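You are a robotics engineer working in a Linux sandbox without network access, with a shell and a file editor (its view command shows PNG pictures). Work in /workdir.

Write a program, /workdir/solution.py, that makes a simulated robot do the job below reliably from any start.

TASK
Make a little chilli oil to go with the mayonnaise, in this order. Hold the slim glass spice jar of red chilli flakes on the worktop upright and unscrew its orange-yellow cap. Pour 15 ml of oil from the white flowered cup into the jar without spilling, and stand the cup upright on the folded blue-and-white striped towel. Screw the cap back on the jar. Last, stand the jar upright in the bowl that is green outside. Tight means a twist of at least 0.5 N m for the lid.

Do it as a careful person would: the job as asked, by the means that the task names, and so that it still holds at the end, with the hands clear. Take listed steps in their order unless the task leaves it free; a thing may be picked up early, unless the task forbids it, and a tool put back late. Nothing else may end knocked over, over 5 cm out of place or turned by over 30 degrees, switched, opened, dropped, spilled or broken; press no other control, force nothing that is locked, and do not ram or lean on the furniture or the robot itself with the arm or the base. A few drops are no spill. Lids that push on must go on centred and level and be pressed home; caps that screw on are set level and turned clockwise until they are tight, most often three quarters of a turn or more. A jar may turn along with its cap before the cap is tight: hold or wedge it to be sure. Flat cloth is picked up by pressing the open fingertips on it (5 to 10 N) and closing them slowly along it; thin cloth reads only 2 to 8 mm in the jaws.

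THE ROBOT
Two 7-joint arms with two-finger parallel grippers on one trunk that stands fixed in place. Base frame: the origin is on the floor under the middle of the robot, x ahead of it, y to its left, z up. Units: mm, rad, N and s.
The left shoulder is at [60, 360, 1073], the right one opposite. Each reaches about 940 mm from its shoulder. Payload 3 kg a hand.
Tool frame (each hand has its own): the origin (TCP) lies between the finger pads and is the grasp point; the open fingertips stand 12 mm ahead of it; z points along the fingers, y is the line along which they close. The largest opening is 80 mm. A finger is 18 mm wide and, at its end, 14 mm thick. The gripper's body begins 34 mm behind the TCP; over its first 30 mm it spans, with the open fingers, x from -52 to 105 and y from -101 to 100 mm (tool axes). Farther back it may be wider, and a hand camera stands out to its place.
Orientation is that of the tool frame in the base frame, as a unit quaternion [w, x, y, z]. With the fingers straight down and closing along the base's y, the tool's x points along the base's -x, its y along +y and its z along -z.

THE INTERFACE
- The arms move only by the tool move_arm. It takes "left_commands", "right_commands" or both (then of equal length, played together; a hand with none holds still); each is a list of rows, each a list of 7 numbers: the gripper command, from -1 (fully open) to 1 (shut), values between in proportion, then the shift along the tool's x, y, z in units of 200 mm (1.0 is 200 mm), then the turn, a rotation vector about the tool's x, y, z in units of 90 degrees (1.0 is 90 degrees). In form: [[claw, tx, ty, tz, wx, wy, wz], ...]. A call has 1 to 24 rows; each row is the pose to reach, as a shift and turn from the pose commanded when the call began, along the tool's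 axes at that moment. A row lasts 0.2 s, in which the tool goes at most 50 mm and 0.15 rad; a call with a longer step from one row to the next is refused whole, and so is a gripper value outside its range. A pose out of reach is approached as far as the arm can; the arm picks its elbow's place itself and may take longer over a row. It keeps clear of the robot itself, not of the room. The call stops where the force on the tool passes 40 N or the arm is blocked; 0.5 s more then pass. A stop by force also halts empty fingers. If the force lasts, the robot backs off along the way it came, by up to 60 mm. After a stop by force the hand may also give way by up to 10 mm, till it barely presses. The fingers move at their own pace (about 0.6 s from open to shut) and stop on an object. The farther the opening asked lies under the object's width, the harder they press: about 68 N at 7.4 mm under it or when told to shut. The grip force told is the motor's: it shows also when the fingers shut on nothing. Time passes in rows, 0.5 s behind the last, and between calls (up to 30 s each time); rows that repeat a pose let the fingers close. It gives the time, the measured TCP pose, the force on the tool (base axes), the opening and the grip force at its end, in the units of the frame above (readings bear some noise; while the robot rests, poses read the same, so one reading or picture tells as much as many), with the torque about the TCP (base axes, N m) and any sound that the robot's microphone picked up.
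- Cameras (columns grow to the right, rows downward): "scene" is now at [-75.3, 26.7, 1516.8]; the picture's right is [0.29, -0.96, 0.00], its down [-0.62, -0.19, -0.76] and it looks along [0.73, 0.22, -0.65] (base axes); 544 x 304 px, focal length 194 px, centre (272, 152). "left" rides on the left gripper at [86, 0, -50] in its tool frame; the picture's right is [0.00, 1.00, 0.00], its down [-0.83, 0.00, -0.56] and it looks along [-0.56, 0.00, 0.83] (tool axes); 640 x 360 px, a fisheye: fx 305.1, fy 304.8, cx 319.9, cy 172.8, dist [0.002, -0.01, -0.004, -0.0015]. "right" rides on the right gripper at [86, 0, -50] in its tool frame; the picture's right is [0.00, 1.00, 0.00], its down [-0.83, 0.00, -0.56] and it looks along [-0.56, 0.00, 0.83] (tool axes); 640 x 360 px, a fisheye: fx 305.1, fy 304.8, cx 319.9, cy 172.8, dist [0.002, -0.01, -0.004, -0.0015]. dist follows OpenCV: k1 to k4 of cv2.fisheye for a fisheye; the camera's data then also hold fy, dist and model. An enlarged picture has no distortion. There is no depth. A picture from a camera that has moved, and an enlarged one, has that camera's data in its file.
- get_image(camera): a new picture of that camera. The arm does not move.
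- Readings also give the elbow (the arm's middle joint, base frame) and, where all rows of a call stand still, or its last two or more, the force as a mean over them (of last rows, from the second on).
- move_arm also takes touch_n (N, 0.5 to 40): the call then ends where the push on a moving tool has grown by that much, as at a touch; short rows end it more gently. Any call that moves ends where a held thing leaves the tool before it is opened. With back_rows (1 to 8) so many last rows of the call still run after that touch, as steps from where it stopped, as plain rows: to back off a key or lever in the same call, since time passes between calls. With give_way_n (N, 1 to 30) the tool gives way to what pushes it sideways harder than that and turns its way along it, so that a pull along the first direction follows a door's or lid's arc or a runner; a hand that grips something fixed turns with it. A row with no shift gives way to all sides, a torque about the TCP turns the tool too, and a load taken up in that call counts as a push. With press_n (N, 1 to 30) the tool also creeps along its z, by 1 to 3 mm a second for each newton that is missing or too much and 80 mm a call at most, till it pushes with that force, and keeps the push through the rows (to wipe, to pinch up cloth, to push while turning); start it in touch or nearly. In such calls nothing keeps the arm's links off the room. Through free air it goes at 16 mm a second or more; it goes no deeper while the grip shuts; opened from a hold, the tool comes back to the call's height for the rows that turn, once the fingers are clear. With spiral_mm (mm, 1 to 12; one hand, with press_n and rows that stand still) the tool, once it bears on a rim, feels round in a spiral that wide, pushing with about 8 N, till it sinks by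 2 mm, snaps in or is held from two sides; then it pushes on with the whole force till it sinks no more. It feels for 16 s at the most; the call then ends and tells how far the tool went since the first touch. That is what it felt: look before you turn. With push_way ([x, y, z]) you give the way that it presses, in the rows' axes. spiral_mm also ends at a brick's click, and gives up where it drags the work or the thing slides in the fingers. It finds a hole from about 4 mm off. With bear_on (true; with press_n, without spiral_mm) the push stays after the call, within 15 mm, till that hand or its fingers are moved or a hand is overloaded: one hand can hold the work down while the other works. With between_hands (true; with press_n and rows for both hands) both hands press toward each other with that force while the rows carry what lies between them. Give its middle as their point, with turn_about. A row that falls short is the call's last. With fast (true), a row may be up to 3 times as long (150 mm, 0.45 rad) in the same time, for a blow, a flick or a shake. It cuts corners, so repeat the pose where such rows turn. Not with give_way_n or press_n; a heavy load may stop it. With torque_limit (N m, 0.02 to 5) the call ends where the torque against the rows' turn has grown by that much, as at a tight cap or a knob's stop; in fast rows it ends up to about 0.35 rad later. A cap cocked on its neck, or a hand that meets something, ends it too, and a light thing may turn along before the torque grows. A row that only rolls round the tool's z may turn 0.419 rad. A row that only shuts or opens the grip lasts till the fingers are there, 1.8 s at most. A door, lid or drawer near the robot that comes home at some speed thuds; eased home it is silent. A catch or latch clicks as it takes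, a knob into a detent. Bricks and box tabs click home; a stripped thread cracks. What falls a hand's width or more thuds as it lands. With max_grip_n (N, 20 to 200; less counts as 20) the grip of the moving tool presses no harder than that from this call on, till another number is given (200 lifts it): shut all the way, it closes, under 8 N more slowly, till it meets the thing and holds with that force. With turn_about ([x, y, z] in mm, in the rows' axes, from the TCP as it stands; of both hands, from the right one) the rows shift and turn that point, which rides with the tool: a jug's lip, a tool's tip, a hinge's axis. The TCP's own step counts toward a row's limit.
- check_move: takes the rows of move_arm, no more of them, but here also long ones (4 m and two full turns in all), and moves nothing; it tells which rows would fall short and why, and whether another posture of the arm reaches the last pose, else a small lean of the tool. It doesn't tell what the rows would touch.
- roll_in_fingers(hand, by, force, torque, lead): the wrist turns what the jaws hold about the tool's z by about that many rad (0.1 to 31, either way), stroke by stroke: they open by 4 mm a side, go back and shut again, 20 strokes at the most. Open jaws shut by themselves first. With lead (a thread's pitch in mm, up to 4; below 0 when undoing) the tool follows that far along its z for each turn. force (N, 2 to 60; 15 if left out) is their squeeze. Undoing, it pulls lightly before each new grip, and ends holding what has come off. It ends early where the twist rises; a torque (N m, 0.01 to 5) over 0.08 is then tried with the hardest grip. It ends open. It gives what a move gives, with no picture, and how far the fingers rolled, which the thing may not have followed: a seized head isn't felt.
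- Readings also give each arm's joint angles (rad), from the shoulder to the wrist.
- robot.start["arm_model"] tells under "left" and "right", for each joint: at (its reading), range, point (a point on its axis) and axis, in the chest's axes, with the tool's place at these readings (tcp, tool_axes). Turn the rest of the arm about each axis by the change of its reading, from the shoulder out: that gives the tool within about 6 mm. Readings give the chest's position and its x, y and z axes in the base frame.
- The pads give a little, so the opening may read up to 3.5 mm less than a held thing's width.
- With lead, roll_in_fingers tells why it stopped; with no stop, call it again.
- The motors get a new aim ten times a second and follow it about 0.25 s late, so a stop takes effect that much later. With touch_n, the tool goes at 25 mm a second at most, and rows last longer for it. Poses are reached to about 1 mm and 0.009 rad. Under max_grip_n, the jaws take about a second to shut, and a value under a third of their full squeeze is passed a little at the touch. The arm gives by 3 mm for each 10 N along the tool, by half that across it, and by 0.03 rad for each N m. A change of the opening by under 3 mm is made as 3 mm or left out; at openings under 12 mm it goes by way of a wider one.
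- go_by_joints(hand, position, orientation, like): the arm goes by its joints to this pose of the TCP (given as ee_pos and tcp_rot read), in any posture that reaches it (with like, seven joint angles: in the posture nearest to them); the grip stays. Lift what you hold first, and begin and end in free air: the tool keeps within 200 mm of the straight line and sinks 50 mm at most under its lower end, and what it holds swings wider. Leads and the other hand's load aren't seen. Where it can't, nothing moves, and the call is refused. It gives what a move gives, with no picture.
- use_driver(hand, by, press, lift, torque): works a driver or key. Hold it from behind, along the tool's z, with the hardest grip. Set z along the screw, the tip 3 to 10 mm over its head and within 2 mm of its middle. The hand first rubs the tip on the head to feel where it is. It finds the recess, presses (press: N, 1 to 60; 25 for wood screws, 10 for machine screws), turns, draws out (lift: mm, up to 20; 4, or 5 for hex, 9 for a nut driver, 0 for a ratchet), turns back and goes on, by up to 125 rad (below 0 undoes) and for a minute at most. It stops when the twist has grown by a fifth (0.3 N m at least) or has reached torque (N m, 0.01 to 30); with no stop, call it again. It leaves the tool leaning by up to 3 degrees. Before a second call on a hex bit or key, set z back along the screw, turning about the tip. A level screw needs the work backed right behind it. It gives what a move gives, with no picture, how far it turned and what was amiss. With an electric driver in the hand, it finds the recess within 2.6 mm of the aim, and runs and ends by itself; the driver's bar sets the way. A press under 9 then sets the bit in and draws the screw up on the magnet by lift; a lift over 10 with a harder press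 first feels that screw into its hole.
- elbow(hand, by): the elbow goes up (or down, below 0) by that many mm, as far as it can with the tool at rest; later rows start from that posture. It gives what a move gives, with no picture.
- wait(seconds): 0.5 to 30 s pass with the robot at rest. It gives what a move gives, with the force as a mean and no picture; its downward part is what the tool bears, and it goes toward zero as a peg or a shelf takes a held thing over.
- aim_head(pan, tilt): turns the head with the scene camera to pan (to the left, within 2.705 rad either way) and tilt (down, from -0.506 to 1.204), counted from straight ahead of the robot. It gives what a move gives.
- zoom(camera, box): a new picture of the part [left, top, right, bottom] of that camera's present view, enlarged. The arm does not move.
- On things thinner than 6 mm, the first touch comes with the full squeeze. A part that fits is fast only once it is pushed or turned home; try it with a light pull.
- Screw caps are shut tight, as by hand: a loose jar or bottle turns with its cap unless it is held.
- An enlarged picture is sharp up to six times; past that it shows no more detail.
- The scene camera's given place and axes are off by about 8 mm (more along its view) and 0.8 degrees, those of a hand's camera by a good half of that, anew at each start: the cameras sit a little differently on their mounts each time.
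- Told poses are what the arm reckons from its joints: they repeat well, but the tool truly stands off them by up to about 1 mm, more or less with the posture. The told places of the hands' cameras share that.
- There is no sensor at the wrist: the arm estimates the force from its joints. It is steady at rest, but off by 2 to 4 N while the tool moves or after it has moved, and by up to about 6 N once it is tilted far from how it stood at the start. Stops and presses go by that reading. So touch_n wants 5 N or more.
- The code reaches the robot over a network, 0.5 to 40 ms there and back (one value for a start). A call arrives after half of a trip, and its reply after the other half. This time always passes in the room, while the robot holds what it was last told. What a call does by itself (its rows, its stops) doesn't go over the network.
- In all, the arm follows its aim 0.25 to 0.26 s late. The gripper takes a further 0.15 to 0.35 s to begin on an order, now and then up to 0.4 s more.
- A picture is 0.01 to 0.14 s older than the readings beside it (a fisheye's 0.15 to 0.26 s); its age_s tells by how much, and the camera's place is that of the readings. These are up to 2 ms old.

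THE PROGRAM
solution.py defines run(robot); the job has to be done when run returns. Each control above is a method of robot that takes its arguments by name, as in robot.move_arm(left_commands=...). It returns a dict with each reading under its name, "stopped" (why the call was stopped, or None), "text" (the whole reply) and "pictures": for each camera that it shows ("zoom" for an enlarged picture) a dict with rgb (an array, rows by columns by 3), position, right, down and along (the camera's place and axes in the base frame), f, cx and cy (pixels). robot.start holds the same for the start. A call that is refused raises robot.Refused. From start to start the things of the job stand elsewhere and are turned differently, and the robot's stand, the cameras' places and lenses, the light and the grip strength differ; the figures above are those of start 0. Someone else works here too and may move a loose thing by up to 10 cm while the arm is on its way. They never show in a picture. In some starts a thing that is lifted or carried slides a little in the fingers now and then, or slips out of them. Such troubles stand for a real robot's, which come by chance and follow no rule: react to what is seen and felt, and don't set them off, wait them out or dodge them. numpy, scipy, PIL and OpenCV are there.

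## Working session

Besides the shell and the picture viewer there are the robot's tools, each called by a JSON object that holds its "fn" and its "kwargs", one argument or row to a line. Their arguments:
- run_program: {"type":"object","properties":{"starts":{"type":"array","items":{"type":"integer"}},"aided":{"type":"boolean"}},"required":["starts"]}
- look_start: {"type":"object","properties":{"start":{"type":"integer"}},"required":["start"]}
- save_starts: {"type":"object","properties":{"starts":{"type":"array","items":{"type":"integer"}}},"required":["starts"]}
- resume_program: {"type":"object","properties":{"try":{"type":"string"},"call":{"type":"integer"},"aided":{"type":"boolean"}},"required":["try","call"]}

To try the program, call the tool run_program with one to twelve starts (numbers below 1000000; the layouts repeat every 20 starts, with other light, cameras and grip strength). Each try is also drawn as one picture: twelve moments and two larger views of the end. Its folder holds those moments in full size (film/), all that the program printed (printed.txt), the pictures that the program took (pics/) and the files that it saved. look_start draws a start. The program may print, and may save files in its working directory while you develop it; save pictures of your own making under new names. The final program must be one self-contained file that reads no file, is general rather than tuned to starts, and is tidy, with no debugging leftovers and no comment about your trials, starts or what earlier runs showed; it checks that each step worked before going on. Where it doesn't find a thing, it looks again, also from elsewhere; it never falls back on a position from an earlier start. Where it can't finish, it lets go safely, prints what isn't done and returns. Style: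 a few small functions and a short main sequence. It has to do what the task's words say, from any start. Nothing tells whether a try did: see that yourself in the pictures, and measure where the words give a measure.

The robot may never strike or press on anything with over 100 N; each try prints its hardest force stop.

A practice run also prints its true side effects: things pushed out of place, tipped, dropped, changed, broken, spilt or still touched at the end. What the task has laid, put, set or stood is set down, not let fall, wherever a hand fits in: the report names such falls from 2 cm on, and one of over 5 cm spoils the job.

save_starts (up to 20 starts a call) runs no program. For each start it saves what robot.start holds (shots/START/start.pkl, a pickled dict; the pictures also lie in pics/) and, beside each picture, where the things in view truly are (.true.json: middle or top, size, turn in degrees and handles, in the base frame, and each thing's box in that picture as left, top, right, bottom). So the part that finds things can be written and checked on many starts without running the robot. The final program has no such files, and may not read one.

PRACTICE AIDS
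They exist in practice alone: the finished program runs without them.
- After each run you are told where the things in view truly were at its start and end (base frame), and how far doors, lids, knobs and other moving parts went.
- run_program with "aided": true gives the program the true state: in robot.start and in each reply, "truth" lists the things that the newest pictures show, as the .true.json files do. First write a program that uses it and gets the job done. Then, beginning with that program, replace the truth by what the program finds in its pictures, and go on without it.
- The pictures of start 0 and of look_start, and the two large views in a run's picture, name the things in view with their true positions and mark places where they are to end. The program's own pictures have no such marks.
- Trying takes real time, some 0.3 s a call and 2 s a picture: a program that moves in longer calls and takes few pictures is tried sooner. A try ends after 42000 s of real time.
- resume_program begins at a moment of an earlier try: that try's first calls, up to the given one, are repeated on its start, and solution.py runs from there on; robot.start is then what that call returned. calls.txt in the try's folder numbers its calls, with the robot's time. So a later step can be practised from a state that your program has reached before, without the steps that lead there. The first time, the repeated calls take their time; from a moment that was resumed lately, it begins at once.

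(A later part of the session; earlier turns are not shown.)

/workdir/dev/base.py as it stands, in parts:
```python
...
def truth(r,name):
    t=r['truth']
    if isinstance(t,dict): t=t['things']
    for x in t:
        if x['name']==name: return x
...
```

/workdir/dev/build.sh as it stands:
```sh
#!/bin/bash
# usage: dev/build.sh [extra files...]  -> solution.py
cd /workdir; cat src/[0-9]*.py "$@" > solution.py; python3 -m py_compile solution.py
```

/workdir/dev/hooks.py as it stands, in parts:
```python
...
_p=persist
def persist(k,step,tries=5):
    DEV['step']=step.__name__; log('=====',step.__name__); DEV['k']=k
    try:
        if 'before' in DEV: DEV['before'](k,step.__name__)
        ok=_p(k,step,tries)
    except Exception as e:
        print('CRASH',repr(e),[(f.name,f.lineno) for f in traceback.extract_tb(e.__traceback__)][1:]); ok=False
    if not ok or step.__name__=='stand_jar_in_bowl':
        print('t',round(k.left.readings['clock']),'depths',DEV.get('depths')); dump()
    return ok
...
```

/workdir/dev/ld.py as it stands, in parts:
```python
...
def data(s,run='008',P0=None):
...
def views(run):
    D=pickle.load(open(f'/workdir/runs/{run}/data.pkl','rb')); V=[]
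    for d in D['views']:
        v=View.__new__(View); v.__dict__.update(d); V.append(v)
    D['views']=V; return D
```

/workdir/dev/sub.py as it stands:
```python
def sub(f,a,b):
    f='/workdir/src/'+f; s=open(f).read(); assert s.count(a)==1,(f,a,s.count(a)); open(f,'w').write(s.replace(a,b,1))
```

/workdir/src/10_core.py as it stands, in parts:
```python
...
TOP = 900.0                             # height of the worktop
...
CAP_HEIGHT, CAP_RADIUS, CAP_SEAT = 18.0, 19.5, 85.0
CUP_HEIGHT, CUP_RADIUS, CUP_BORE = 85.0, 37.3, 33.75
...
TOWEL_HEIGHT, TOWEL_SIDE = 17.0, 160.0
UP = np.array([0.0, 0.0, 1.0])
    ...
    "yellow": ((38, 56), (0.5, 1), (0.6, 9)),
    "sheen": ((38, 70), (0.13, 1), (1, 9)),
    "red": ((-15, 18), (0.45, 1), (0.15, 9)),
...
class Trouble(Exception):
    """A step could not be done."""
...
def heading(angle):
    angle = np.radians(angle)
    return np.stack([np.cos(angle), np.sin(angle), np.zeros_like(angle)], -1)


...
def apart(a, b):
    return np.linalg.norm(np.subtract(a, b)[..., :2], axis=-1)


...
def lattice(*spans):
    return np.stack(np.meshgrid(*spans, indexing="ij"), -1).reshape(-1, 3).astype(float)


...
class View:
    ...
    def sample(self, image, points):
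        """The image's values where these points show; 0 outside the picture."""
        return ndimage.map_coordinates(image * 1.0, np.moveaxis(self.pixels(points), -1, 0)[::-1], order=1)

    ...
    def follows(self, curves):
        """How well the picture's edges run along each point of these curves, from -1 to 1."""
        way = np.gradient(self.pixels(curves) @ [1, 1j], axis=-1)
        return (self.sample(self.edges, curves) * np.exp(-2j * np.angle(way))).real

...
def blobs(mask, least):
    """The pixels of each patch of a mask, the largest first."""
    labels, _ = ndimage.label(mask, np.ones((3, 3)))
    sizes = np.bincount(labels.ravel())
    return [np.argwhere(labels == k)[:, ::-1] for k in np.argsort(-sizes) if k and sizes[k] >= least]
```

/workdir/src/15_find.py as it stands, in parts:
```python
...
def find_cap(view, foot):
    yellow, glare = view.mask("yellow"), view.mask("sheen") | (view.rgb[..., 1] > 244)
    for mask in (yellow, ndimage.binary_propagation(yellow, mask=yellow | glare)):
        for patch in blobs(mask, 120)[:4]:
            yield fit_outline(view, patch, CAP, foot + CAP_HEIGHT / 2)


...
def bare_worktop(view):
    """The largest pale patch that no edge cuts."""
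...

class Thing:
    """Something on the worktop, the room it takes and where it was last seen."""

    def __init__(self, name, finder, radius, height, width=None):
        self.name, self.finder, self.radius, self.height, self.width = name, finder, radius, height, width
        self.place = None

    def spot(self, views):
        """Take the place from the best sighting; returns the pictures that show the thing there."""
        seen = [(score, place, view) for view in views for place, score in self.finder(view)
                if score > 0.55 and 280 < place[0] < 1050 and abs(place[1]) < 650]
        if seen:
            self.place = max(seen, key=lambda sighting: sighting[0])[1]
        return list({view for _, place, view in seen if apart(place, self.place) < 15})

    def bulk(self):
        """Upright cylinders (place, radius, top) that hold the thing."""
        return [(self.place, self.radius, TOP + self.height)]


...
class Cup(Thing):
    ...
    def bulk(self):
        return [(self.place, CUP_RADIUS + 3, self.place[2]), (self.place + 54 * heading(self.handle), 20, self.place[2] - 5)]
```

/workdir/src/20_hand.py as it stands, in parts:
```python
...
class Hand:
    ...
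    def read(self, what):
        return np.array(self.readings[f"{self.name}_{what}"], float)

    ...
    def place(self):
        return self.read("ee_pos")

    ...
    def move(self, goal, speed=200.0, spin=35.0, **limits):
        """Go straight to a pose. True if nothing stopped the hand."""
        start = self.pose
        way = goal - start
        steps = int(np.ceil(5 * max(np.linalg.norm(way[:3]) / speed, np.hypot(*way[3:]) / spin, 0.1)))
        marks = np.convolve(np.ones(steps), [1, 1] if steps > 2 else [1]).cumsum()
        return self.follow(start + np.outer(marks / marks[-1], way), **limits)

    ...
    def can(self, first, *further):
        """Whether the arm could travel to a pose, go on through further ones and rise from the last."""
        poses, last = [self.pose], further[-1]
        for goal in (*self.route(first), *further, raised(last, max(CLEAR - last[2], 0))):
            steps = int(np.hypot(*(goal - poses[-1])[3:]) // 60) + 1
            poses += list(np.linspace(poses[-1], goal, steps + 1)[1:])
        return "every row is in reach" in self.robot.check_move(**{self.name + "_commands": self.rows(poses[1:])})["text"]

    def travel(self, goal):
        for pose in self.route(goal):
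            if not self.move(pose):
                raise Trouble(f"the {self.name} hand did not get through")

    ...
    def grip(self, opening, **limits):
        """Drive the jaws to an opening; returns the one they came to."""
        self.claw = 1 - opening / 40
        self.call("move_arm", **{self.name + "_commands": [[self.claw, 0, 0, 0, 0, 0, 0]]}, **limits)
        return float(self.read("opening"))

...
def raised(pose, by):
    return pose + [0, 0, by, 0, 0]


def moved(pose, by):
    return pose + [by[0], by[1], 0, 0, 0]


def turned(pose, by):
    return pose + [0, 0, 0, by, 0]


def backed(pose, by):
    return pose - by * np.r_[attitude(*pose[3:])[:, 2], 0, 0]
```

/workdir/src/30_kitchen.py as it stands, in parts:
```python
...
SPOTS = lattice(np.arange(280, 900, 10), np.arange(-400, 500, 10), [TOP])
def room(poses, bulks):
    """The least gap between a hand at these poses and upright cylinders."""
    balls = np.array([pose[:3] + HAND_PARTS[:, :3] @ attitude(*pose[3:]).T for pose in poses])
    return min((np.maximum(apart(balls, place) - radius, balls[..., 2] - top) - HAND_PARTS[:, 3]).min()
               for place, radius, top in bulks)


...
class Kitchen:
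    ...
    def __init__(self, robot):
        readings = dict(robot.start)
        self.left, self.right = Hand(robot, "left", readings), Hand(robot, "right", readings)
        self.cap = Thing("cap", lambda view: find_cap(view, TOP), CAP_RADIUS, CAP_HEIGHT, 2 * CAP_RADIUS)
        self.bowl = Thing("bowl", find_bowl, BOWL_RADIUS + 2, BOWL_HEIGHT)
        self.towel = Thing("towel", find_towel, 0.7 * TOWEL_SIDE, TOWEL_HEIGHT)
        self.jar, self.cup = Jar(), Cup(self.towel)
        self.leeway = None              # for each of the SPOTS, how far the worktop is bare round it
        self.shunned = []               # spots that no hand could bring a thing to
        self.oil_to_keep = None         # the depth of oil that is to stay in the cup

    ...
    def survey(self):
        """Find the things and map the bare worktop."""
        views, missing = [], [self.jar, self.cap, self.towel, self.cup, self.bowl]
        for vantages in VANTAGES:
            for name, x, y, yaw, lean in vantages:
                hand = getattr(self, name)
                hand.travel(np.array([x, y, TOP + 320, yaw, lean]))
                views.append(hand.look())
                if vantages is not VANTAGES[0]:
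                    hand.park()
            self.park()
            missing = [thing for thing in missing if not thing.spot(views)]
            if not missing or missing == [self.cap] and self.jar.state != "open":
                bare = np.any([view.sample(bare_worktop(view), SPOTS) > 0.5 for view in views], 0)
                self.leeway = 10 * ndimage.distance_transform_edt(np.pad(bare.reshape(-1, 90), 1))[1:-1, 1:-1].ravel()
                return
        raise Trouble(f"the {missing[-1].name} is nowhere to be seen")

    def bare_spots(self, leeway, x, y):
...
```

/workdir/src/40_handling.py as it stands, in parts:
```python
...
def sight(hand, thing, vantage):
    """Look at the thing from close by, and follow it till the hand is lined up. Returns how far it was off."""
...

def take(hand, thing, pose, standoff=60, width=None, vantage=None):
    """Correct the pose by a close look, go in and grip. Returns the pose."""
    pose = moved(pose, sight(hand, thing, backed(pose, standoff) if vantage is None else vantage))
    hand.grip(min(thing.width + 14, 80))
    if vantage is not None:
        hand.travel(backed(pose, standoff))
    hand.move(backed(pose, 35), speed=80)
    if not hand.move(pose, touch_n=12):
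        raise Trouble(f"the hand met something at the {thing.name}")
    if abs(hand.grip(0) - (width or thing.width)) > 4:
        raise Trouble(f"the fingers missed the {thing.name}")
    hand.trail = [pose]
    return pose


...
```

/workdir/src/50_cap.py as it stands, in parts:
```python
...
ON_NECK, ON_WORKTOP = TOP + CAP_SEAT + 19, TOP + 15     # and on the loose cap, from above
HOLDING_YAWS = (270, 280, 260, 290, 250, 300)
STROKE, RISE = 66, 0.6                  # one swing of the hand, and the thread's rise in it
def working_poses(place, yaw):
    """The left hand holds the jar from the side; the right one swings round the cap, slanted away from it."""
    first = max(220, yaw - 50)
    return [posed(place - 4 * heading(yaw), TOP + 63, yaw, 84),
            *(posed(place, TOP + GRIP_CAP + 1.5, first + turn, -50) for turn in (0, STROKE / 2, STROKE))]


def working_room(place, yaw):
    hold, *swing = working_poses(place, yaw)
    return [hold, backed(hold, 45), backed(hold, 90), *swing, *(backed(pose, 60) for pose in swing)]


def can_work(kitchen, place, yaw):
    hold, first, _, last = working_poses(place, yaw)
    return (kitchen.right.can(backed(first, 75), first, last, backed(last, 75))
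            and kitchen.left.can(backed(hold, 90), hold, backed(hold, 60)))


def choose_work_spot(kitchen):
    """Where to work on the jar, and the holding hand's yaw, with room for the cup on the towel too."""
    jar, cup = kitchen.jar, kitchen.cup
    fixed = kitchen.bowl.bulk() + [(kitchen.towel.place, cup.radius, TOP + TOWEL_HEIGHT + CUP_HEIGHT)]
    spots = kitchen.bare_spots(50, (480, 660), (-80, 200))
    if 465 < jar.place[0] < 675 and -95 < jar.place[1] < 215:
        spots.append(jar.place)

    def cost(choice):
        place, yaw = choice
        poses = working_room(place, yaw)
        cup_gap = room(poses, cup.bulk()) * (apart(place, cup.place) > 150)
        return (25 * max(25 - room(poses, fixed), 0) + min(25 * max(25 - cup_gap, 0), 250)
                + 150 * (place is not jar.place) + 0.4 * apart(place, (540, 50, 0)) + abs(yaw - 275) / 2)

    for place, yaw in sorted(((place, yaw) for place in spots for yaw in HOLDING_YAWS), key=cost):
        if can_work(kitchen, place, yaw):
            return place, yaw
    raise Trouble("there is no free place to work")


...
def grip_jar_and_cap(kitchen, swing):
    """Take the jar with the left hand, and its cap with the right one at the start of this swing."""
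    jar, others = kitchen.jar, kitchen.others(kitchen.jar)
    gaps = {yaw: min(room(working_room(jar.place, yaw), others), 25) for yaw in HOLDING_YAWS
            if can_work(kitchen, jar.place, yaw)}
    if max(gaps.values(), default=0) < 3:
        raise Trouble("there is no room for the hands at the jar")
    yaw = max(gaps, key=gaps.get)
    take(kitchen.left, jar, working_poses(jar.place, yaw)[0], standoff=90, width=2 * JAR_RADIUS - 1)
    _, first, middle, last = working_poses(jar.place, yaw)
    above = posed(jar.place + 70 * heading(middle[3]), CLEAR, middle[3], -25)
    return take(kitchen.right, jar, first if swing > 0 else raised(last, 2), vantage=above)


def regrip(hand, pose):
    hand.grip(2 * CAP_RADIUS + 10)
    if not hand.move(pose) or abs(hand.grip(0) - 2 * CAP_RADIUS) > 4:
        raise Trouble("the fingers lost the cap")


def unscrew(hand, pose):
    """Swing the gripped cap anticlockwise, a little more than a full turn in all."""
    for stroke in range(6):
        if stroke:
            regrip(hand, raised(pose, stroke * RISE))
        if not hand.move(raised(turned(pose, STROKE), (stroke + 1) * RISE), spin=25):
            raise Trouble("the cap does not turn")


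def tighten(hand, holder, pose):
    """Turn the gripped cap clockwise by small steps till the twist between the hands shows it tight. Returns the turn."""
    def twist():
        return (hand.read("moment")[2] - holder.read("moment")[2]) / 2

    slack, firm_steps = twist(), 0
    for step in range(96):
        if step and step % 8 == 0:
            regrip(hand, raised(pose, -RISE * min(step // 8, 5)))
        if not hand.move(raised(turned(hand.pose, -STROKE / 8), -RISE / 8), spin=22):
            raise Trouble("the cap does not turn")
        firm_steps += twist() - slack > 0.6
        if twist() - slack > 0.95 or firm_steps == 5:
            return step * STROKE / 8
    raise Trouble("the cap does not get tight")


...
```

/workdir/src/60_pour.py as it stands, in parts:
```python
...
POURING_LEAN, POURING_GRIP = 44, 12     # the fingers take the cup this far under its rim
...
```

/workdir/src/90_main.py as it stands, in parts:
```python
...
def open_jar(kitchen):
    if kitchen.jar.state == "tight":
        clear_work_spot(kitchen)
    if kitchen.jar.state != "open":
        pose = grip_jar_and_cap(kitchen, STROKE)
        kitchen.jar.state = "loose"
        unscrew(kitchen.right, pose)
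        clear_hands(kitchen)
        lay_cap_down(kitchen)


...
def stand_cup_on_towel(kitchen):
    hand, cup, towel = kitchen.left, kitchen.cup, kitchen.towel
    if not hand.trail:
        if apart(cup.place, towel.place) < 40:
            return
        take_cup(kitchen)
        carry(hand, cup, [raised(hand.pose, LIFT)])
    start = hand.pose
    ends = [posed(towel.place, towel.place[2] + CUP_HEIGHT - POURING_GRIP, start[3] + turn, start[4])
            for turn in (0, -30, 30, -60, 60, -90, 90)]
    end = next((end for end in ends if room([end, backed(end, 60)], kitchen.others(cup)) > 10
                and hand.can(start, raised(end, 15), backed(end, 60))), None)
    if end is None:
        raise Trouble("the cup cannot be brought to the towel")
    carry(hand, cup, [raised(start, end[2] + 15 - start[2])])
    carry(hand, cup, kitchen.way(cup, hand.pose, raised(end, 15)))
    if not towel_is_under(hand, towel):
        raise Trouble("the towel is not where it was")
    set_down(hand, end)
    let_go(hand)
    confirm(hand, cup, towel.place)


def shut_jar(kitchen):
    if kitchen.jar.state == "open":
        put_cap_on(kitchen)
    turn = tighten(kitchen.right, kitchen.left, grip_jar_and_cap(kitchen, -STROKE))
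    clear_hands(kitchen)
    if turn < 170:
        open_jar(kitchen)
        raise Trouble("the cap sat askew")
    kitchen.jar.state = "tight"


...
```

```bash
cd /workdir
cat > /tmp/e.py <<'E'
exec(open('dev/sub.py').read())
sub('10_core.py','"sheen": ((38, 70), (0.13, 1), (1, 9)),','"sheen": ((38, 70), (0.13, 1), (0.95, 9)),')
sub('15_find.py','''    yellow, glare = view.mask("yellow"), view.mask("sheen") | (view.rgb[..., 1] > 244)
    for mask in (yellow, ndimage.binary_propagation(yellow, mask=yellow | glare)):
        for patch in blobs(mask, 120)[:4]:
''','''    yellow, sheen, glare = view.mask("yellow"), view.mask("sheen"), view.rgb[..., 1] > 244
    for mask in (yellow, yellow | sheen, yellow | sheen | glare):
        for patch in blobs(ndimage.binary_propagation(yellow, mask=mask), 120)[:4]:
''')
sub('15_find.py','''class Thing:
''','''def front_edge(views):
    """How far ahead the worktop begins: at the last long straight edge that runs across the pictures."""
    lines = lattice(np.arange(250, 640, 2), np.arange(-300, 300, 10), [TOP]).reshape(-1, 60, 3)
    return lines[np.max([view.follows(lines).mean(1) for view in views], 0) > 0.55, 0, 0].max(initial=0)


def cup_bulk(rim, handle):
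    return [(rim, CUP_RADIUS + 3, rim[2]), (rim + 54 * heading(handle), 20, rim[2] - 5)]


class Thing:
''')
sub('15_find.py','''        return [(self.place, CUP_RADIUS + 3, self.place[2]), (self.place + 54 * heading(self.handle), 20, self.place[2] - 5)]''','''        return cup_bulk(self.place, self.handle)''')
sub('30_kitchen.py','''                bare = np.any([view.sample(bare_worktop(view), SPOTS) > 0.5 for view in views], 0)
                self.leeway = 10 * ndimage.distance_transform_edt(np.pad(bare.reshape(-1, 90), 1))[1:-1, 1:-1].ravel()
                return
        raise Trouble(f"the {missing[-1].name} is nowhere to be seen")
''','''                return self.map_worktop(views)
        raise Trouble(f"the {missing[-1].name} is nowhere to be seen")

    def map_worktop(self, views):
        """The jar's and the cup's places count as bare, since those two may be moved."""
        bare = np.any([view.sample(bare_worktop(view), SPOTS) > 0.5 for view in views]
                      + [apart(SPOTS, thing.place) < thing.radius + 15 for thing in (self.jar, self.cup)], 0)
        bare &= SPOTS[:, 0] > front_edge(views) + 4
        self.leeway = 10 * ndimage.distance_transform_edt(np.pad(bare.reshape(-1, 90), 1))[1:-1, 1:-1].ravel()
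''')
sub('30_kitchen.py','''        self.oil_to_keep = None ''','''        self.work_poses = None          # where the hands go when they work on the cap
        self.oil_to_keep = None ''')
sub('40_handling.py','''def take(hand, thing, pose, standoff=60, width=None, vantage=None):
    """Correct the pose by a close look, go in and grip. Returns the pose."""
    pose = moved(pose, sight(hand, thing, backed(pose, standoff) if vantage is None else vantage))
    hand.grip(min(thing.width + 14, 80))
    if vantage is not None:
        hand.travel(backed(pose, standoff))''','''def take(hand, thing, pose, width=None, vantage=None):
    """Correct the pose by a close look, go in and grip. Returns the pose."""
    pose = moved(pose, sight(hand, thing, backed(pose, 60) if vantage is None else vantage))
    hand.grip(min(thing.width + 14, 80))
    if vantage is not None:
        hand.travel(backed(pose, 60))''')
sub('50_cap.py','HOLDING_YAWS = (270, 280, 260, 290, 250, 300)','HOLDING_YAWS = (270, 280, 260, 290, 250, 300, 310)')
sub('50_cap.py','''    hold, *swing = working_poses(place, yaw)
    return [hold, backed(hold, 45), backed(hold, 90), *swing, *(backed(pose, 60) for pose in swing)]''','''    return [backed(pose, by) for pose in working_poses(place, yaw) for by in (0, 30, 60)]''')
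sub('50_cap.py','kitchen.left.can(backed(hold, 90), hold, backed(hold, 60))','kitchen.left.can(backed(hold, 60), hold, backed(hold, 60))')
sub('50_cap.py','''    fixed = kitchen.bowl.bulk() + [(kitchen.towel.place, cup.radius, TOP + TOWEL_HEIGHT + CUP_HEIGHT)]
''','''    on_towel = kitchen.towel.place + CUP_HEIGHT * UP
    fixed = kitchen.bowl.bulk() + cup_bulk(on_towel, 30) + cup_bulk(on_towel, 80)
''')
sub('50_cap.py','''    poses = working_room(place, yaw)
    if room(poses, kitchen.cup.bulk()) < 14''','''    kitchen.work_poses = poses = working_room(place, yaw)
    if room(poses, kitchen.cup.bulk()) < 14''')
sub('50_cap.py','working_poses(jar.place, yaw)[0], standoff=90, width','working_poses(jar.place, yaw)[0], width')
sub('50_cap.py','''    return take(kitchen.right, jar, first if''','''    take(kitchen.right, jar, first if''')
sub('50_cap.py','''def regrip(hand, pose):
    hand.grip(2 * CAP_RADIUS + 10)
    if not hand.move(pose) or abs(hand.grip(0) - 2 * CAP_RADIUS) > 4:
        raise Trouble("the fingers lost the cap")


def unscrew(hand, pose):
    """Swing the gripped cap anticlockwise, a little more than a full turn in all."""
    for stroke in range(6):
        if stroke:
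            regrip(hand, raised(pose, stroke * RISE))
        if not hand.move(raised(turned(pose, STROKE), (stroke + 1) * RISE), spin=25):
            raise Trouble("the cap does not turn")


def tighten(hand, holder, pose):''','''def turn_cap(hand, angle):
    if not hand.move(raised(turned(hand.pose, angle), RISE * angle / STROKE), spin=25):
        raise Trouble("the cap does not turn")


def regrip(hand, angle):
    hand.grip(2 * CAP_RADIUS + 10)
    if not hand.move(turned(hand.pose, angle)) or abs(hand.grip(0) - 2 * CAP_RADIUS) > 4:
        raise Trouble("the fingers lost the cap")


def unscrew(hand):
    """Swing the gripped cap anticlockwise, a little more than a full turn in all."""
    for stroke in range(6):
        if stroke:
            regrip(hand, -STROKE)
        turn_cap(hand, STROKE)


def tighten(hand, holder):''')
sub('50_cap.py','''    for step in range(96):
        if step and step % 8 == 0:
            regrip(hand, raised(pose, -RISE * min(step // 8, 5)))
        if not hand.move(raised(turned(hand.pose, -STROKE / 8), -RISE / 8), spin=22):
            raise Trouble("the cap does not turn")
''','''    for step in range(80):
        if step and step % 8 == 0:
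            regrip(hand, STROKE)
        turn_cap(hand, -STROKE / 8)
''')
sub('90_main.py','''        pose = grip_jar_and_cap(kitchen, STROKE)
        kitchen.jar.state = "loose"
        unscrew(kitchen.right, pose)''','''        grip_jar_and_cap(kitchen, STROKE)
        kitchen.jar.state = "loose"
        unscrew(kitchen.right)''')
sub('90_main.py','''    turn = tighten(kitchen.right, kitchen.left, grip_jar_and_cap(kitchen, -STROKE))
''','''    grip_jar_and_cap(kitchen, -STROKE)
    turn = tighten(kitchen.right, kitchen.left)
''')
sub('90_main.py','''    end = next((end for end in ends if room''','''    handle = cup.handle - hand.trail[0][3]
    ends.sort(key=lambda end: -min(room(kitchen.work_poses, cup_bulk(raised(end, POURING_GRIP)[:3], end[3] + handle)), 15))
    end = next((end for end in ends if room''')
sub('90_main.py','tries=5','tries=8')
E
python3 /tmp/e.py; sed -i 's/def persist(k,step,tries=5)/def persist(k,step,tries=8)/' dev/hooks.py
cat > /tmp/a.py <<'E'
exec(open('dev/ld.py').read())
import os
from multiprocessing import Pool
def one(r):
    V=views(r[5:])['views']; o=[r[5:],front_edge(V[:4])]
    S=[]
    for i,v in enumerate(V):
        if v.tag in('sight','confirm') and 'cap' in v.truth and v.truth['cap'][2]<1003:
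            z=v.truth['cap'][2]-9
            c=[(s,apart(p,v.truth['cap'])) for p,s in find_cap(v,z)]
            if c and apart(v.tcp,v.truth['cap'])<130: s,e=max(c); S.append('%.2f/%.1f'%(s,e))
    return o,' '.join(S)
with Pool(8) as P:
    for o in P.map(one,[r for r in sorted(glob.glob('runs/02[23]*')) if os.path.exists(r+'/data.pkl')]): print(*o[0],o[1])
E
python3 /tmp/a.py; nproc
```

```text
022_start0 552.0 
022_start1 302.0 
022_start13 352.0 
022_start17 304.0 
022_start7 352.0 
022_start9 354.0 
023_start100 550.0 
023_start102 504.0 
023_start103 504.0 
023_start104 554.0 
023_start105 504.0 
023_start106 402.0 
023_start108 502.0 
023_start110 354.0 
2
```

```bash
cd /workdir; python3 - <<'E'
exec(open('dev/ld.py').read())
print([v.tag for v in views('023_start110')['views']])
E
sed -i "s/v.tag in('sight','confirm') and/v.opening>79 and v.tcp[2]<1100 and/" /tmp/a.py; python3 /tmp/a.py
```

```text
['persist', 'persist', 'persist', 'persist', 'take', 'shift', 'take', 'shift', 'take', 'take', 'persist', 'persist', 'persist', 'persist', 'take', 'take', 'take', 'take', 'take', 'take', 'lay_cap_down', 'lay_cap_down', 'take', 'take', 'gauge', 'gauge', 'persist', 'has_slid', 'has_slid', 'has_slid', 'has_slid', 'has_slid', 'has_slid', 'has_slid', 'has_slid', 'has_slid', 'has_slid', 'has_slid', 'has_slid', 'gauge', 'stand_cup_on_towel', 'stand_cup_on_towel', 'take', 'put_cap_on', 'put_cap_on', 'take', 'take', 'take', 'persist', 'stand_jar_in_bowl']
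022_start0 552.0 
022_start1 302.0 0.93/2.0 0.94/1.1 0.91/0.4 0.92/0.3 0.93/0.4 0.91/0.9 0.91/1.8 0.92/1.6 0.89/1.7 0.91/1.4 0.91/0.8
022_start13 352.0 0.89/1.4 0.92/0.5 0.90/0.6 0.91/0.7 0.93/1.2 0.92/0.9 0.90/0.2 0.94/0.7 0.91/0.7 0.92/0.6 0.94/0.6 0.92/0.4 0.92/0.5 0.93/0.7 0.93/0.2 0.92/0.5
022_start17 304.0 0.90/0.8 0.91/0.4 0.91/0.7 0.89/0.3 0.91/2.0 0.93/0.4 0.90/0.5 0.92/0.6 0.92/0.8 0.88/0.9 0.90/0.9 0.90/0.7 0.88/0.2 0.89/0.3 0.94/0.4 0.93/0.9
022_start7 352.0 0.93/0.8 0.89/1.2 0.90/0.2 0.90/1.2 0.91/0.1 0.91/0.4 0.93/0.4 0.92/0.6 0.90/1.1 0.88/1.1 0.94/2.2 0.91/0.9 0.90/0.7 0.90/1.3 0.91/0.4 0.91/0.5
022_start9 354.0 0.89/0.5 0.94/3.0 0.92/1.1 0.93/0.4 0.91/0.7 0.91/0.5 0.90/1.8 0.94/1.4 0.92/0.6 0.92/0.2 0.92/0.6 0.92/0.8
023_start100 550.0 0.92/0.5 0.90/0.7 0.81/5.8 0.90/5.5 0.88/5.2 0.87/5.4 0.87/6.0
023_start102 504.0 0.91/1.2 0.91/1.8 0.95/0.1 0.94/0.1 0.95/0.3
023_start103 504.0 0.93/0.7 0.90/0.4 0.91/4.2 0.91/2.0 0.93/2.1 0.94/1.0 0.89/1.2 0.90/1.2 0.93/1.0 0.90/2.3 0.90/1.0 0.94/1.5 0.91/1.1
023_start104 554.0 0.91/0.8 0.88/0.9 0.88/0.9 0.88/1.2 0.94/0.4 0.90/0.1 0.90/0.3 0.93/0.8 0.91/0.6 0.95/0.7 0.95/1.1 0.92/0.5
023_start105 504.0 0.91/0.4 0.88/1.3 0.89/1.3 0.89/1.3 0.88/1.6 0.93/1.1 0.89/0.7 0.90/1.6 0.90/1.6 0.90/1.7 0.89/2.4 0.96/0.3 0.93/0.6
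023_start106 402.0 0.91/0.6 0.92/0.6 0.87/1.4 0.92/1.4 0.90/0.1 0.93/0.6 0.92/1.3 0.90/1.2 0.91/2.0 0.91/1.2 0.94/2.7 0.92/0.7
023_start108 502.0 0.91/0.3 0.91/0.5 0.87/2.2 0.91/0.7 0.90/0.7 0.94/1.4 0.92/0.9 0.94/0.2 0.90/0.7 0.93/0.6 0.91/0.8
023_start110 354.0 0.92/1.1 0.89/1.3 0.89/1.3 0.93/2.9 0.89/0.8 0.90/1.3 0.95/4.6 0.93/4.9 0.87/1.6 0.93/2.4 0.92/2.1 0.92/1.7 0.88/1.8 0.90/1.4 0.89/1.5 0.89/1.9
```

```bash
cd /workdir; sed -i 's/posed(place - 4 \* heading(yaw), TOP + 63/posed(place - 3 * heading(yaw), TOP + 63/' src/50_cap.py; bash dev/build.sh dev/hooks.py
```

```text
(no output)
```

{"fn": "run_program", "kwargs": {
  "starts": [100,102,110,111,112,114,115,116,118,119],
  "aided": true
}}

```text
start 100: the program ran to its end; ended at 548 s after 332 calls; force stops 0; side effects: none; picture: runs/024_start100/film.png
truly, at the start (base frame, mm): chilli flakes jar middle [907.0, 316.0, 950.0], turned 56.0 degrees; flowered cup middle [587.0, -34.0, 943.0], turned 12.0 degrees; folded tea towel middle [704.0, 458.0, 908.0], turned 158.0 degrees; dip bowl top [692.0, -241.0, 908.0], turned -164.0 degrees; green bowl middle [692.0, -241.0, 934.0], turned -164.0 degrees
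truly, at the end (base frame, mm): chilli flakes jar middle [599.0, 200.0, 950.0], turned 44.0 degrees; flowered cup middle [588.0, -37.0, 943.0], turned 10.0 degrees; folded tea towel middle [704.0, 458.0, 908.0], turned 158.0 degrees; dip bowl top [692.0, -241.0, 908.0], turned -164.0 degrees; green bowl middle [692.0, -241.0, 934.0], turned -164.0 degrees
truly, parts that move: kitchen scale tare button slides from 0 (shut) to 2 (open) mm: -0 at the start, -0 to -0 on the way, -0 at the end; kettle switch turns from 0 (shut) to 14 (open) degrees: 0 at the start, 0 to 0 on the way, 0 at the end; kettle lid turns from 0 (shut) to 82 (open) degrees: -0 at the start, -0 to -0 on the way, -0 at the end; top drawer slides from 0 (shut) to 475 (open) mm: 0 at the start, 0 to 0 on the way, 0 at the end
pour_oil: the cup is not to be seen in the hand
pour_oil: the cup is not to be seen in the hand
pour_oil: the cup is not where it was
pour_oil: the cup is not where it was
pour_oil: the cup is not where it was
pour_oil: the cup is not where it was
pour_oil: the cup is not where it was
pour_oil: the cup is not where it was
t 548 depths [21.38, 21.37, 21.46, 21.47, 21.67, 21.54]
Not done: pour oil, stand cup on towel, shut jar, stand jar in bowl

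start 102: the program ran to its end; ended at 518 s after 341 calls; force stops 0; side effects: none; picture: runs/024_start102/film.png
truly, at the start (base frame, mm): chilli flakes jar middle [812.0, 268.0, 950.0], turned 42.0 degrees; flowered cup middle [543.0, -65.0, 943.0], turned 25.0 degrees; folded tea towel middle [613.0, 161.0, 908.0], turned -70.0 degrees; dip bowl top [611.0, -264.0, 908.0], turned -163.0 degrees; green bowl middle [611.0, -264.0, 934.0], turned -163.0 degrees; lid middle [812.0, 268.0, 994.0], turned 42.0 degrees
truly, at the end (base frame, mm): chilli flakes jar middle [608.0, -266.0, 958.0], turned -15.0 degrees; flowered cup middle [605.0, 168.0, 959.0], turned 42.0 degrees; folded tea towel middle [613.0, 161.0, 908.0], turned -70.0 degrees; dip bowl top [611.0, -264.0, 908.0], turned -163.0 degrees; lid middle [608.0, -266.0, 1002.0], turned 114.0 degrees; green bowl middle [611.0, -264.0, 934.0], turned -163.0 degrees
truly, parts that move: blender turbo key slides from 0 (shut) to 2 (open) mm: -0 at the start, -0 to -0 on the way, -0 at the end; blender on key slides from 0 (shut) to 2 (open) mm: -0 at the start, -0 to -0 on the way, -0 at the end; kitchen scale tare button slides from 0 (shut) to 2 (open) mm: -0 at the start, -0 to -0 on the way, -0 at the end; top drawer slides from 0 (shut) to 475 (open) mm: 0 at the start, 0 to 0 on the way, 0 at the end; second drawer slides from 0 (shut) to 475 (open) mm: 0 at the start, 0 to 0 on the way, 0 at the end; kettle switch turns from 0 (shut) to 14 (open) degrees: 0 at the start, 0 to 0 on the way, 0 at the end; kettle lid turns from 0 (shut) to 82 (open) degrees: -0 at the start, -0 to -0 on the way, -0 at the end; socket switch turns from -9 (shut) to 9 (open) degrees: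 9 at the start, 9 to 9 on the way, 9 at the end
pour_oil: the hand met something at the cup
t 518 depths [21.92, 21.93, 17.08]
All done.

start 110: the program ran to its end; ended at 462 s after 307 calls; force stops 0; side effects: none; picture: runs/024_start110/film.png
truly, at the start (base frame, mm): chilli flakes jar middle [673.0, 235.0, 950.0], turned 124.0 degrees; flowered cup middle [533.0, -26.0, 943.0], turned -163.0 degrees; folded tea towel middle [565.0, 415.0, 908.0], turned 161.0 degrees; dip bowl top [470.0, -429.0, 908.0], turned -124.0 degrees; lid middle [673.0, 235.0, 994.0], turned 124.0 degrees; blender on key middle [801.0, -352.0, 1227.0], slid to -0.0 (shut 0.0, open 2.0); blender turbo key middle [795.0, -354.0, 1203.0], slid to -0.0 (shut 0.0, open 2.0); speed dial middle [832.0, -341.0, 1269.0], turned to 0.0 degrees (shut 0.0, open 160.0)
truly, at the end (base frame, mm): chilli flakes jar middle [472.0, -430.0, 958.0], turned 60.0 degrees; flowered cup middle [563.0, 400.0, 959.0], turned -177.0 degrees; folded tea towel middle [565.0, 414.0, 908.0], turned 161.0 degrees; dip bowl top [470.0, -429.0, 908.0], turned -124.0 degrees; lid middle [472.0, -430.0, 1002.0], turned -168.0 degrees; green bowl middle [470.0, -429.0, 934.0], turned -124.0 degrees; blender turbo key middle [795.0, -354.0, 1203.0], slid to -0.0 (shut 0.0, open 2.0); blender on key middle [801.0, -352.0, 1227.0], slid to -0.0 (shut 0.0, open 2.0); stick blender middle [819.0, -346.0, 1171.0], turned -70.0 degrees; blender shaft middle [770.0, -363.0, 1000.0], turned -70.0 degrees; blending beaker middle [743.0, -373.0, 977.0], turned -90.0 degrees; speed dial middle [832.0, -341.0, 1269.0], turned to 0.0 degrees (shut 0.0, open 160.0)
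truly, parts that move: blender on key slides from 0 (shut) to 2 (open) mm: -0 at the start, -0 to -0 on the way, -0 at the end; blender turbo key slides from 0 (shut) to 2 (open) mm: -0 at the start, -0 to -0 on the way, -0 at the end; speed dial turns from 0 (shut) to 160 (open) degrees: 0 at the start, 0 to 0 on the way, 0 at the end; kitchen scale tare button slides from 0 (shut) to 2 (open) mm: -0 at the start, -0 to -0 on the way, -0 at the end; socket switch turns from -9 (shut) to 9 (open) degrees: 9 at the start, 9 to 9 on the way, 9 at the end; kettle switch turns from 0 (shut) to 14 (open) degrees: 0 at the start, 0 to 0 on the way, 0 at the end; kettle lid turns from 0 (shut) to 82 (open) degrees: -0 at the start, -0 to -0 on the way, -0 at the end; top drawer slides from 0 (shut) to 475 (open) mm: 0 at the start, 0 to 0 on the way, 0 at the end
t 462 depths [24.83, 24.7, 20.29]
All done.

start 111: the program ran to its end; ended at 513 s after 327 calls; force stops 0; side effects: none; picture: runs/024_start111/film.png
truly, at the start (base frame, mm): chilli flakes jar middle [699.0, 275.0, 950.0], turned -132.0 degrees; flowered cup middle [547.0, 114.0, 943.0], turned -77.0 degrees; folded tea towel middle [498.0, 491.0, 908.0], turned -43.0 degrees; dip bowl top [552.0, -242.0, 908.0], turned 160.0 degrees; lid middle [699.0, 275.0, 994.0], turned -132.0 degrees; green bowl middle [552.0, -242.0, 934.0], turned 160.0 degrees
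truly, at the end (base frame, mm): chilli flakes jar middle [552.0, -244.0, 958.0], turned 174.0 degrees; flowered cup middle [505.0, 488.0, 959.0], turned -46.0 degrees; folded tea towel middle [499.0, 491.0, 908.0], turned -43.0 degrees; dip bowl top [552.0, -242.0, 908.0], turned 160.0 degrees; lid middle [552.0, -244.0, 1002.0], turned -71.0 degrees; green bowl middle [552.0, -242.0, 934.0], turned 160.0 degrees; blender turbo key middle [845.0, -304.0, 1203.0], slid to -0.0 (shut 0.0, open 2.0); blender on key middle [851.0, -302.0, 1227.0], slid to -0.0 (shut 0.0, open 2.0)
truly, parts that move: blender turbo key slides from 0 (shut) to 2 (open) mm: -0 at the start, -0 to -0 on the way, -0 at the end; blender on key slides from 0 (shut) to 2 (open) mm: -0 at the start, -0 to -0 on the way, -0 at the end; speed dial turns from 0 (shut) to 160 (open) degrees: 0 at the start, 0 to 0 on the way, 0 at the end; kitchen scale tare button slides from 0 (shut) to 2 (open) mm: -0 at the start, -0 to -0 on the way, -0 at the end; top drawer slides from 0 (shut) to 475 (open) mm: 0 at the start, 0 to 0 on the way, 0 at the end; socket switch turns from -9 (shut) to 9 (open) degrees: 9 at the start, 9 to 9 on the way, 9 at the end; kettle switch turns from 0 (shut) to 14 (open) degrees: 0 at the start, 0 to 0 on the way, 0 at the end; kettle lid turns from 0 (shut) to 82 (open) degrees: -0 at the start, -0 to -0 on the way, -0 at the end
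t 512 depths [19.77, 18.75, 19.56, 15.5]
All done.

start 112: the program ran to its end; ended at 747 s after 556 calls; force stops 0; side effects: none; picture: runs/024_start112/film.png
truly, at the start (base frame, mm): chilli flakes jar middle [775.0, 26.0, 950.0], turned 65.0 degrees; flowered cup middle [741.0, -227.0, 943.0], turned -96.0 degrees; folded tea towel middle [736.0, 216.0, 908.0], turned -126.0 degrees; dip bowl top [619.0, -419.0, 908.0], turned -56.0 degrees; green bowl middle [619.0, -419.0, 934.0], turned -56.0 degrees
truly, at the end (base frame, mm): chilli flakes jar middle [616.0, -418.0, 958.0], turned 1.0 degrees; flowered cup middle [730.0, 226.0, 959.0], turned 0.0 degrees; folded tea towel middle [736.0, 216.0, 908.0], turned -126.0 degrees; dip bowl top [619.0, -419.0, 908.0], turned -56.0 degrees; lid middle [616.0, -418.0, 1002.0], turned 129.0 degrees; green bowl middle [619.0, -419.0, 934.0], turned -56.0 degrees
truly, parts that move: kitchen scale tare button slides from 0 (shut) to 2 (open) mm: -0 at the start, -0 to -0 on the way, -0 at the end; socket switch turns from -9 (shut) to 9 (open) degrees: 9 at the start, 9 to 9 on the way, 9 at the end; kettle switch turns from 0 (shut) to 14 (open) degrees: 0 at the start, 0 to 0 on the way, 0 at the end; top drawer slides from 0 (shut) to 475 (open) mm: 0 at the start, 0 to 0 on the way, 0 at the end; second drawer slides from 0 (shut) to 475 (open) mm: 0 at the start, 0 to 0 on the way, 0 at the end; blender turbo key slides from 0 (shut) to 2 (open) mm: -0 at the start, -0 to -0 on the way, -0 at the end; blender on key slides from 0 (shut) to 2 (open) mm: -0 at the start, -0 to -0 on the way, -0 at the end; speed dial turns from 0 (shut) to 160 (open) degrees: 0 at the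 start, 0 to 0 on the way, 0 at the end
pour_oil: the left hand cannot take the cup
pour_oil: the left hand cannot take the cup
pour_oil: the left hand cannot take the cup
pour_oil: the left hand cannot take the cup
pour_oil: the left hand cannot take the cup
pour_oil: the cup is not where it was
t 747 depths [22.64, 22.62, 18.27]
All done.

start 114: the program ran to its end; ended at 553 s after 367 calls; force stops 0; side effects: none; picture: runs/024_start114/film.png
truly, at the start (base frame, mm): chilli flakes jar middle [677.0, -17.0, 950.0], turned -9.0 degrees; flowered cup middle [644.0, -209.0, 943.0], turned -20.0 degrees; folded tea towel middle [522.0, 145.0, 908.0], turned 155.0 degrees; dip bowl top [555.0, -545.0, 908.0], turned 43.0 degrees; blender on key middle [851.0, -502.0, 1227.0], slid to -0.0 (shut 0.0, open 2.0); blender turbo key middle [845.0, -504.0, 1203.0], slid to -0.0 (shut 0.0, open 2.0); stick blender middle [869.0, -496.0, 1171.0], turned -70.0 degrees; speed dial middle [882.0, -491.0, 1269.0], turned to 0.0 degrees (shut 0.0, open 160.0); green bowl middle [555.0, -545.0, 934.0], turned 43.0 degrees; lid middle [677.0, -17.0, 994.0], turned -9.0 degrees; blender shaft middle [820.0, -513.0, 1000.0], turned -70.0 degrees; blending beaker middle [793.0, -523.0, 977.0], turned -90.0 degrees
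truly, at the end (base frame, mm): chilli flakes jar middle [554.0, -546.0, 958.0], turned -60.0 degrees; flowered cup middle [521.0, 144.0, 959.0], turned -1.0 degrees; folded tea towel middle [522.0, 145.0, 908.0], turned 155.0 degrees; dip bowl top [555.0, -545.0, 908.0], turned 43.0 degrees; lid middle [554.0, -546.0, 1002.0], turned 68.0 degrees; green bowl middle [555.0, -545.0, 934.0], turned 43.0 degrees
truly, parts that move: blender on key slides from 0 (shut) to 2 (open) mm: -0 at the start, -0 to -0 on the way, -0 at the end; blender turbo key slides from 0 (shut) to 2 (open) mm: -0 at the start, -0 to -0 on the way, -0 at the end; speed dial turns from 0 (shut) to 160 (open) degrees: 0 at the start, 0 to 0 on the way, 0 at the end; kitchen scale tare button slides from 0 (shut) to 2 (open) mm: -0 at the start, -0 to -0 on the way, -0 at the end; top drawer slides from 0 (shut) to 475 (open) mm: 0 at the start, 0 to 0 on the way, 0 at the end; socket switch turns from -9 (shut) to 9 (open) degrees: 9 at the start, 9 to 9 on the way, 9 at the end; second drawer slides from 0 (shut) to 475 (open) mm: 0 at the start, 0 to 0 on the way, 0 at the end; kettle switch turns from 0 (shut) to 14 (open) degrees: 0 at the start, 0 to 0 on the way, 0 at the end
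stand_jar_in_bowl: the jar slipped or met something
t 554 depths [23.28, 23.41, 19.74, 18.48]
All done.

start 115: the program ran to its end; ended at 460 s after 307 calls; force stops 0; side effects: none; picture: runs/024_start115/film.png
truly, at the start (base frame, mm): chilli flakes jar middle [591.0, 145.0, 950.0], turned -175.0 degrees; flowered cup middle [422.0, 34.0, 943.0], turned 94.0 degrees; folded tea towel middle [532.0, 314.0, 908.0], turned 178.0 degrees; dip bowl top [412.0, -346.0, 908.0], turned -24.0 degrees; lid middle [591.0, 145.0, 994.0], turned -175.0 degrees; blender turbo key middle [745.0, -404.0, 1203.0], slid to -0.0 (shut 0.0, open 2.0); speed dial middle [782.0, -391.0, 1269.0], turned to 0.0 degrees (shut 0.0, open 160.0); stick blender middle [769.0, -396.0, 1171.0], turned -70.0 degrees; green bowl middle [412.0, -346.0, 934.0], turned -24.0 degrees
truly, at the end (base frame, mm): chilli flakes jar middle [410.0, -346.0, 958.0], turned 140.0 degrees; flowered cup middle [522.0, 304.0, 959.0], turned 144.0 degrees; folded tea towel middle [532.0, 314.0, 908.0], turned 178.0 degrees; dip bowl top [412.0, -346.0, 908.0], turned -24.0 degrees; lid middle [410.0, -346.0, 1002.0], turned -95.0 degrees; green bowl middle [412.0, -346.0, 934.0], turned -24.0 degrees; blender turbo key middle [745.0, -404.0, 1203.0], slid to -0.0 (shut 0.0, open 2.0); blender on key middle [751.0, -402.0, 1227.0], slid to -0.0 (shut 0.0, open 2.0); stick blender middle [769.0, -396.0, 1171.0], turned -70.0 degrees; blender shaft middle [720.0, -413.0, 1000.0], turned -70.0 degrees; speed dial middle [782.0, -391.0, 1269.0], turned to 0.0 degrees (shut 0.0, open 160.0); blending beaker middle [693.0, -423.0, 977.0], turned -90.0 degrees
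truly, parts that move: blender turbo key slides from 0 (shut) to 2 (open) mm: -0 at the start, -0 to -0 on the way, -0 at the end; speed dial turns from 0 (shut) to 160 (open) degrees: 0 at the start, 0 to 0 on the way, 0 at the end; kitchen scale tare button slides from 0 (shut) to 2 (open) mm: -0 at the start, -0 to -0 on the way, -0 at the end; socket switch turns from -9 (shut) to 9 (open) degrees: 9 at the start, 9 to 9 on the way, 9 at the end; kettle lid turns from 0 (shut) to 82 (open) degrees: -0 at the start, -0 to -0 on the way, -0 at the end; kettle switch turns from 0 (shut) to 14 (open) degrees: 0 at the start, 0 to 0 on the way, 0 at the end; top drawer slides from 0 (shut) to 475 (open) mm: 0 at the start, 0 to 0 on the way, 0 at the end; blender on key slides from 0 (shut) to 2 (open) mm: -0 at the start, -0 to -0 on the way, -0 at the end
t 460 depths [23.86, 23.88, 18.56]
All done.

start 116: the program ran to its end; ended at 531 s after 356 calls; force stops 0; side effects: none; picture: runs/024_start116/film.png
truly, at the start (base frame, mm): chilli flakes jar middle [831.0, 18.0, 950.0], turned 153.0 degrees; flowered cup middle [726.0, -130.0, 943.0], turned 178.0 degrees; folded tea towel middle [579.0, 297.0, 908.0], turned -179.0 degrees; dip bowl top [639.0, -495.0, 908.0], turned 2.0 degrees; green bowl middle [639.0, -495.0, 934.0], turned 2.0 degrees; blender turbo key middle [945.0, -504.0, 1203.0], slid to -0.0 (shut 0.0, open 2.0); blender on key middle [951.0, -502.0, 1227.0], slid to -0.0 (shut 0.0, open 2.0); stick blender middle [969.0, -496.0, 1171.0], turned -70.0 degrees; speed dial middle [982.0, -491.0, 1269.0], turned to 0.0 degrees (shut 0.0, open 160.0); lid middle [831.0, 18.0, 994.0], turned 153.0 degrees
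truly, at the end (base frame, mm): chilli flakes jar middle [637.0, -496.0, 958.0], turned 93.0 degrees; flowered cup middle [582.0, 287.0, 959.0], turned -154.0 degrees; folded tea towel middle [579.0, 297.0, 908.0], turned -179.0 degrees; dip bowl top [639.0, -495.0, 908.0], turned 2.0 degrees; lid middle [637.0, -496.0, 1003.0], turned -138.0 degrees; green bowl middle [639.0, -495.0, 934.0], turned 2.0 degrees
truly, parts that move: blender turbo key slides from 0 (shut) to 2 (open) mm: -0 at the start, -0 to -0 on the way, -0 at the end; blender on key slides from 0 (shut) to 2 (open) mm: -0 at the start, -0 to -0 on the way, -0 at the end; speed dial turns from 0 (shut) to 160 (open) degrees: 0 at the start, 0 to 0 on the way, 0 at the end; kitchen scale tare button slides from 0 (shut) to 2 (open) mm: -0 at the start, -0 to -0 on the way, -0 at the end; kettle switch turns from 0 (shut) to 14 (open) degrees: 0 at the start, 0 to 0 on the way, 0 at the end; socket switch turns from -9 (shut) to 9 (open) degrees: 9 at the start, 9 to 9 on the way, 9 at the end; kettle lid turns from 0 (shut) to 82 (open) degrees: -0 at the start, -0 to -0 on the way, -0 at the end; top drawer slides from 0 (shut) to 475 (open) mm: 0 at the start, 0 to 0 on the way, 0 at the end
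t 531 depths [19.11, 18.37, 15.51, 15.15]
All done.

start 118: the program ran to its end; ended at 579 s after 413 calls; force stops 0; side effects: none; picture: runs/024_start118/film.png
truly, at the start (base frame, mm): chilli flakes jar middle [844.0, 154.0, 950.0], turned 64.0 degrees; flowered cup middle [724.0, -108.0, 943.0], turned 173.0 degrees; folded tea towel middle [645.0, 170.0, 908.0], turned 167.0 degrees; dip bowl top [699.0, -494.0, 908.0], turned -126.0 degrees; lid middle [844.0, 154.0, 994.0], turned 64.0 degrees
truly, at the end (base frame, mm): chilli flakes jar middle [696.0, -495.0, 958.0], turned 4.0 degrees; flowered cup middle [645.0, 176.0, 959.0], turned -23.0 degrees; folded tea towel middle [645.0, 170.0, 908.0], turned 167.0 degrees; dip bowl top [699.0, -494.0, 908.0], turned -126.0 degrees; lid middle [696.0, -495.0, 1002.0], turned 125.0 degrees; green bowl middle [699.0, -494.0, 934.0], turned -126.0 degrees
truly, parts that move: kitchen scale tare button slides from 0 (shut) to 2 (open) mm: -0 at the start, -0 to -0 on the way, -0 at the end; top drawer slides from 0 (shut) to 475 (open) mm: 0 at the start, 0 to 0 on the way, 0 at the end; socket switch turns from -9 (shut) to 9 (open) degrees: 9 at the start, 9 to 9 on the way, 9 at the end; second drawer slides from 0 (shut) to 475 (open) mm: 0 at the start, 0 to 0 on the way, 0 at the end; kettle switch turns from 0 (shut) to 14 (open) degrees: 0 at the start, 0 to 0 on the way, 0 at the end; kettle lid turns from 0 (shut) to 82 (open) degrees: -0 at the start, -0 to -0 on the way, -0 at the end; blender turbo key slides from 0 (shut) to 2 (open) mm: -0 at the start, -0 to -0 on the way, -0 at the end; blender on key slides from 0 (shut) to 2 (open) mm: -0 at the start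, -0 to -0 on the way, -0 at the end
pour_oil: the cup does not stand where it was put
t 579 depths [26.53, 26.59, 24.16, 22.04]
All done.

start 119: the program ran to its end; ended at 462 s after 302 calls; force stops 0; side effects: none; picture: runs/024_start119/film.png
truly, at the start (base frame, mm): chilli flakes jar middle [579.0, 226.0, 950.0], turned 16.0 degrees; flowered cup middle [503.0, -54.0, 943.0], turned 68.0 degrees; folded tea towel middle [401.0, 349.0, 908.0], turned 48.0 degrees; dip bowl top [426.0, -434.0, 908.0], turned 72.0 degrees; lid middle [579.0, 226.0, 994.0], turned 16.0 degrees; blender on key middle [751.0, -402.0, 1227.0], slid to -0.0 (shut 0.0, open 2.0); blender turbo key middle [745.0, -404.0, 1203.0], slid to -0.0 (shut 0.0, open 2.0); stick blender middle [769.0, -396.0, 1171.0], turned -70.0 degrees; kitchen scale tare button middle [734.0, 55.0, 919.0], slid to -0.0 (shut 0.0, open 2.0); blender shaft middle [720.0, -413.0, 1000.0], turned -70.0 degrees; blender plug middle [870.0, -90.0, 952.0], turned -90.0 degrees
truly, at the end (base frame, mm): chilli flakes jar middle [427.0, -433.0, 958.0], turned -50.0 degrees; flowered cup middle [399.0, 355.0, 959.0], turned 41.0 degrees; folded tea towel middle [401.0, 349.0, 908.0], turned 48.0 degrees; dip bowl top [426.0, -434.0, 908.0], turned 72.0 degrees; lid middle [427.0, -433.0, 1002.0], turned 74.0 degrees; green bowl middle [426.0, -434.0, 934.0], turned 72.0 degrees; blender turbo key middle [745.0, -404.0, 1203.0], slid to -0.0 (shut 0.0, open 2.0); blender on key middle [751.0, -402.0, 1227.0], slid to -0.0 (shut 0.0, open 2.0); stick blender middle [769.0, -396.0, 1171.0], turned -70.0 degrees; blender shaft middle [720.0, -413.0, 1000.0], turned -70.0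 degrees; speed dial middle [782.0, -391.0, 1269.0], turned to 0.0 degrees (shut 0.0, open 160.0); blending beaker middle [693.0, -423.0, 977.0], turned -90.0 degrees
truly, parts that move: blender on key slides from 0 (shut) to 2 (open) mm: -0 at the start, -0 to -0 on the way, -0 at the end; blender turbo key slides from 0 (shut) to 2 (open) mm: -0 at the start, -0 to -0 on the way, -0 at the end; kitchen scale tare button slides from 0 (shut) to 2 (open) mm: -0 at the start, -0 to -0 on the way, -0 at the end; socket switch turns from -9 (shut) to 9 (open) degrees: 9 at the start, 9 to 9 on the way, 9 at the end; kettle lid turns from 0 (shut) to 82 (open) degrees: -0 at the start, -0 to -0 on the way, -0 at the end; kettle switch turns from 0 (shut) to 14 (open) degrees: 0 at the start, 0 to 0 on the way, 0 at the end; speed dial turns from 0 (shut) to 160 (open) degrees: 0 at the start, 0 to 0 on the way, 0 at the end; top drawer slides from 0 (shut) to 475 (open) mm: 0 at the start, 0 to 0 on the way, 0 at the end
t 462 depths [26.12, 26.12, 21.13]
All done.
```

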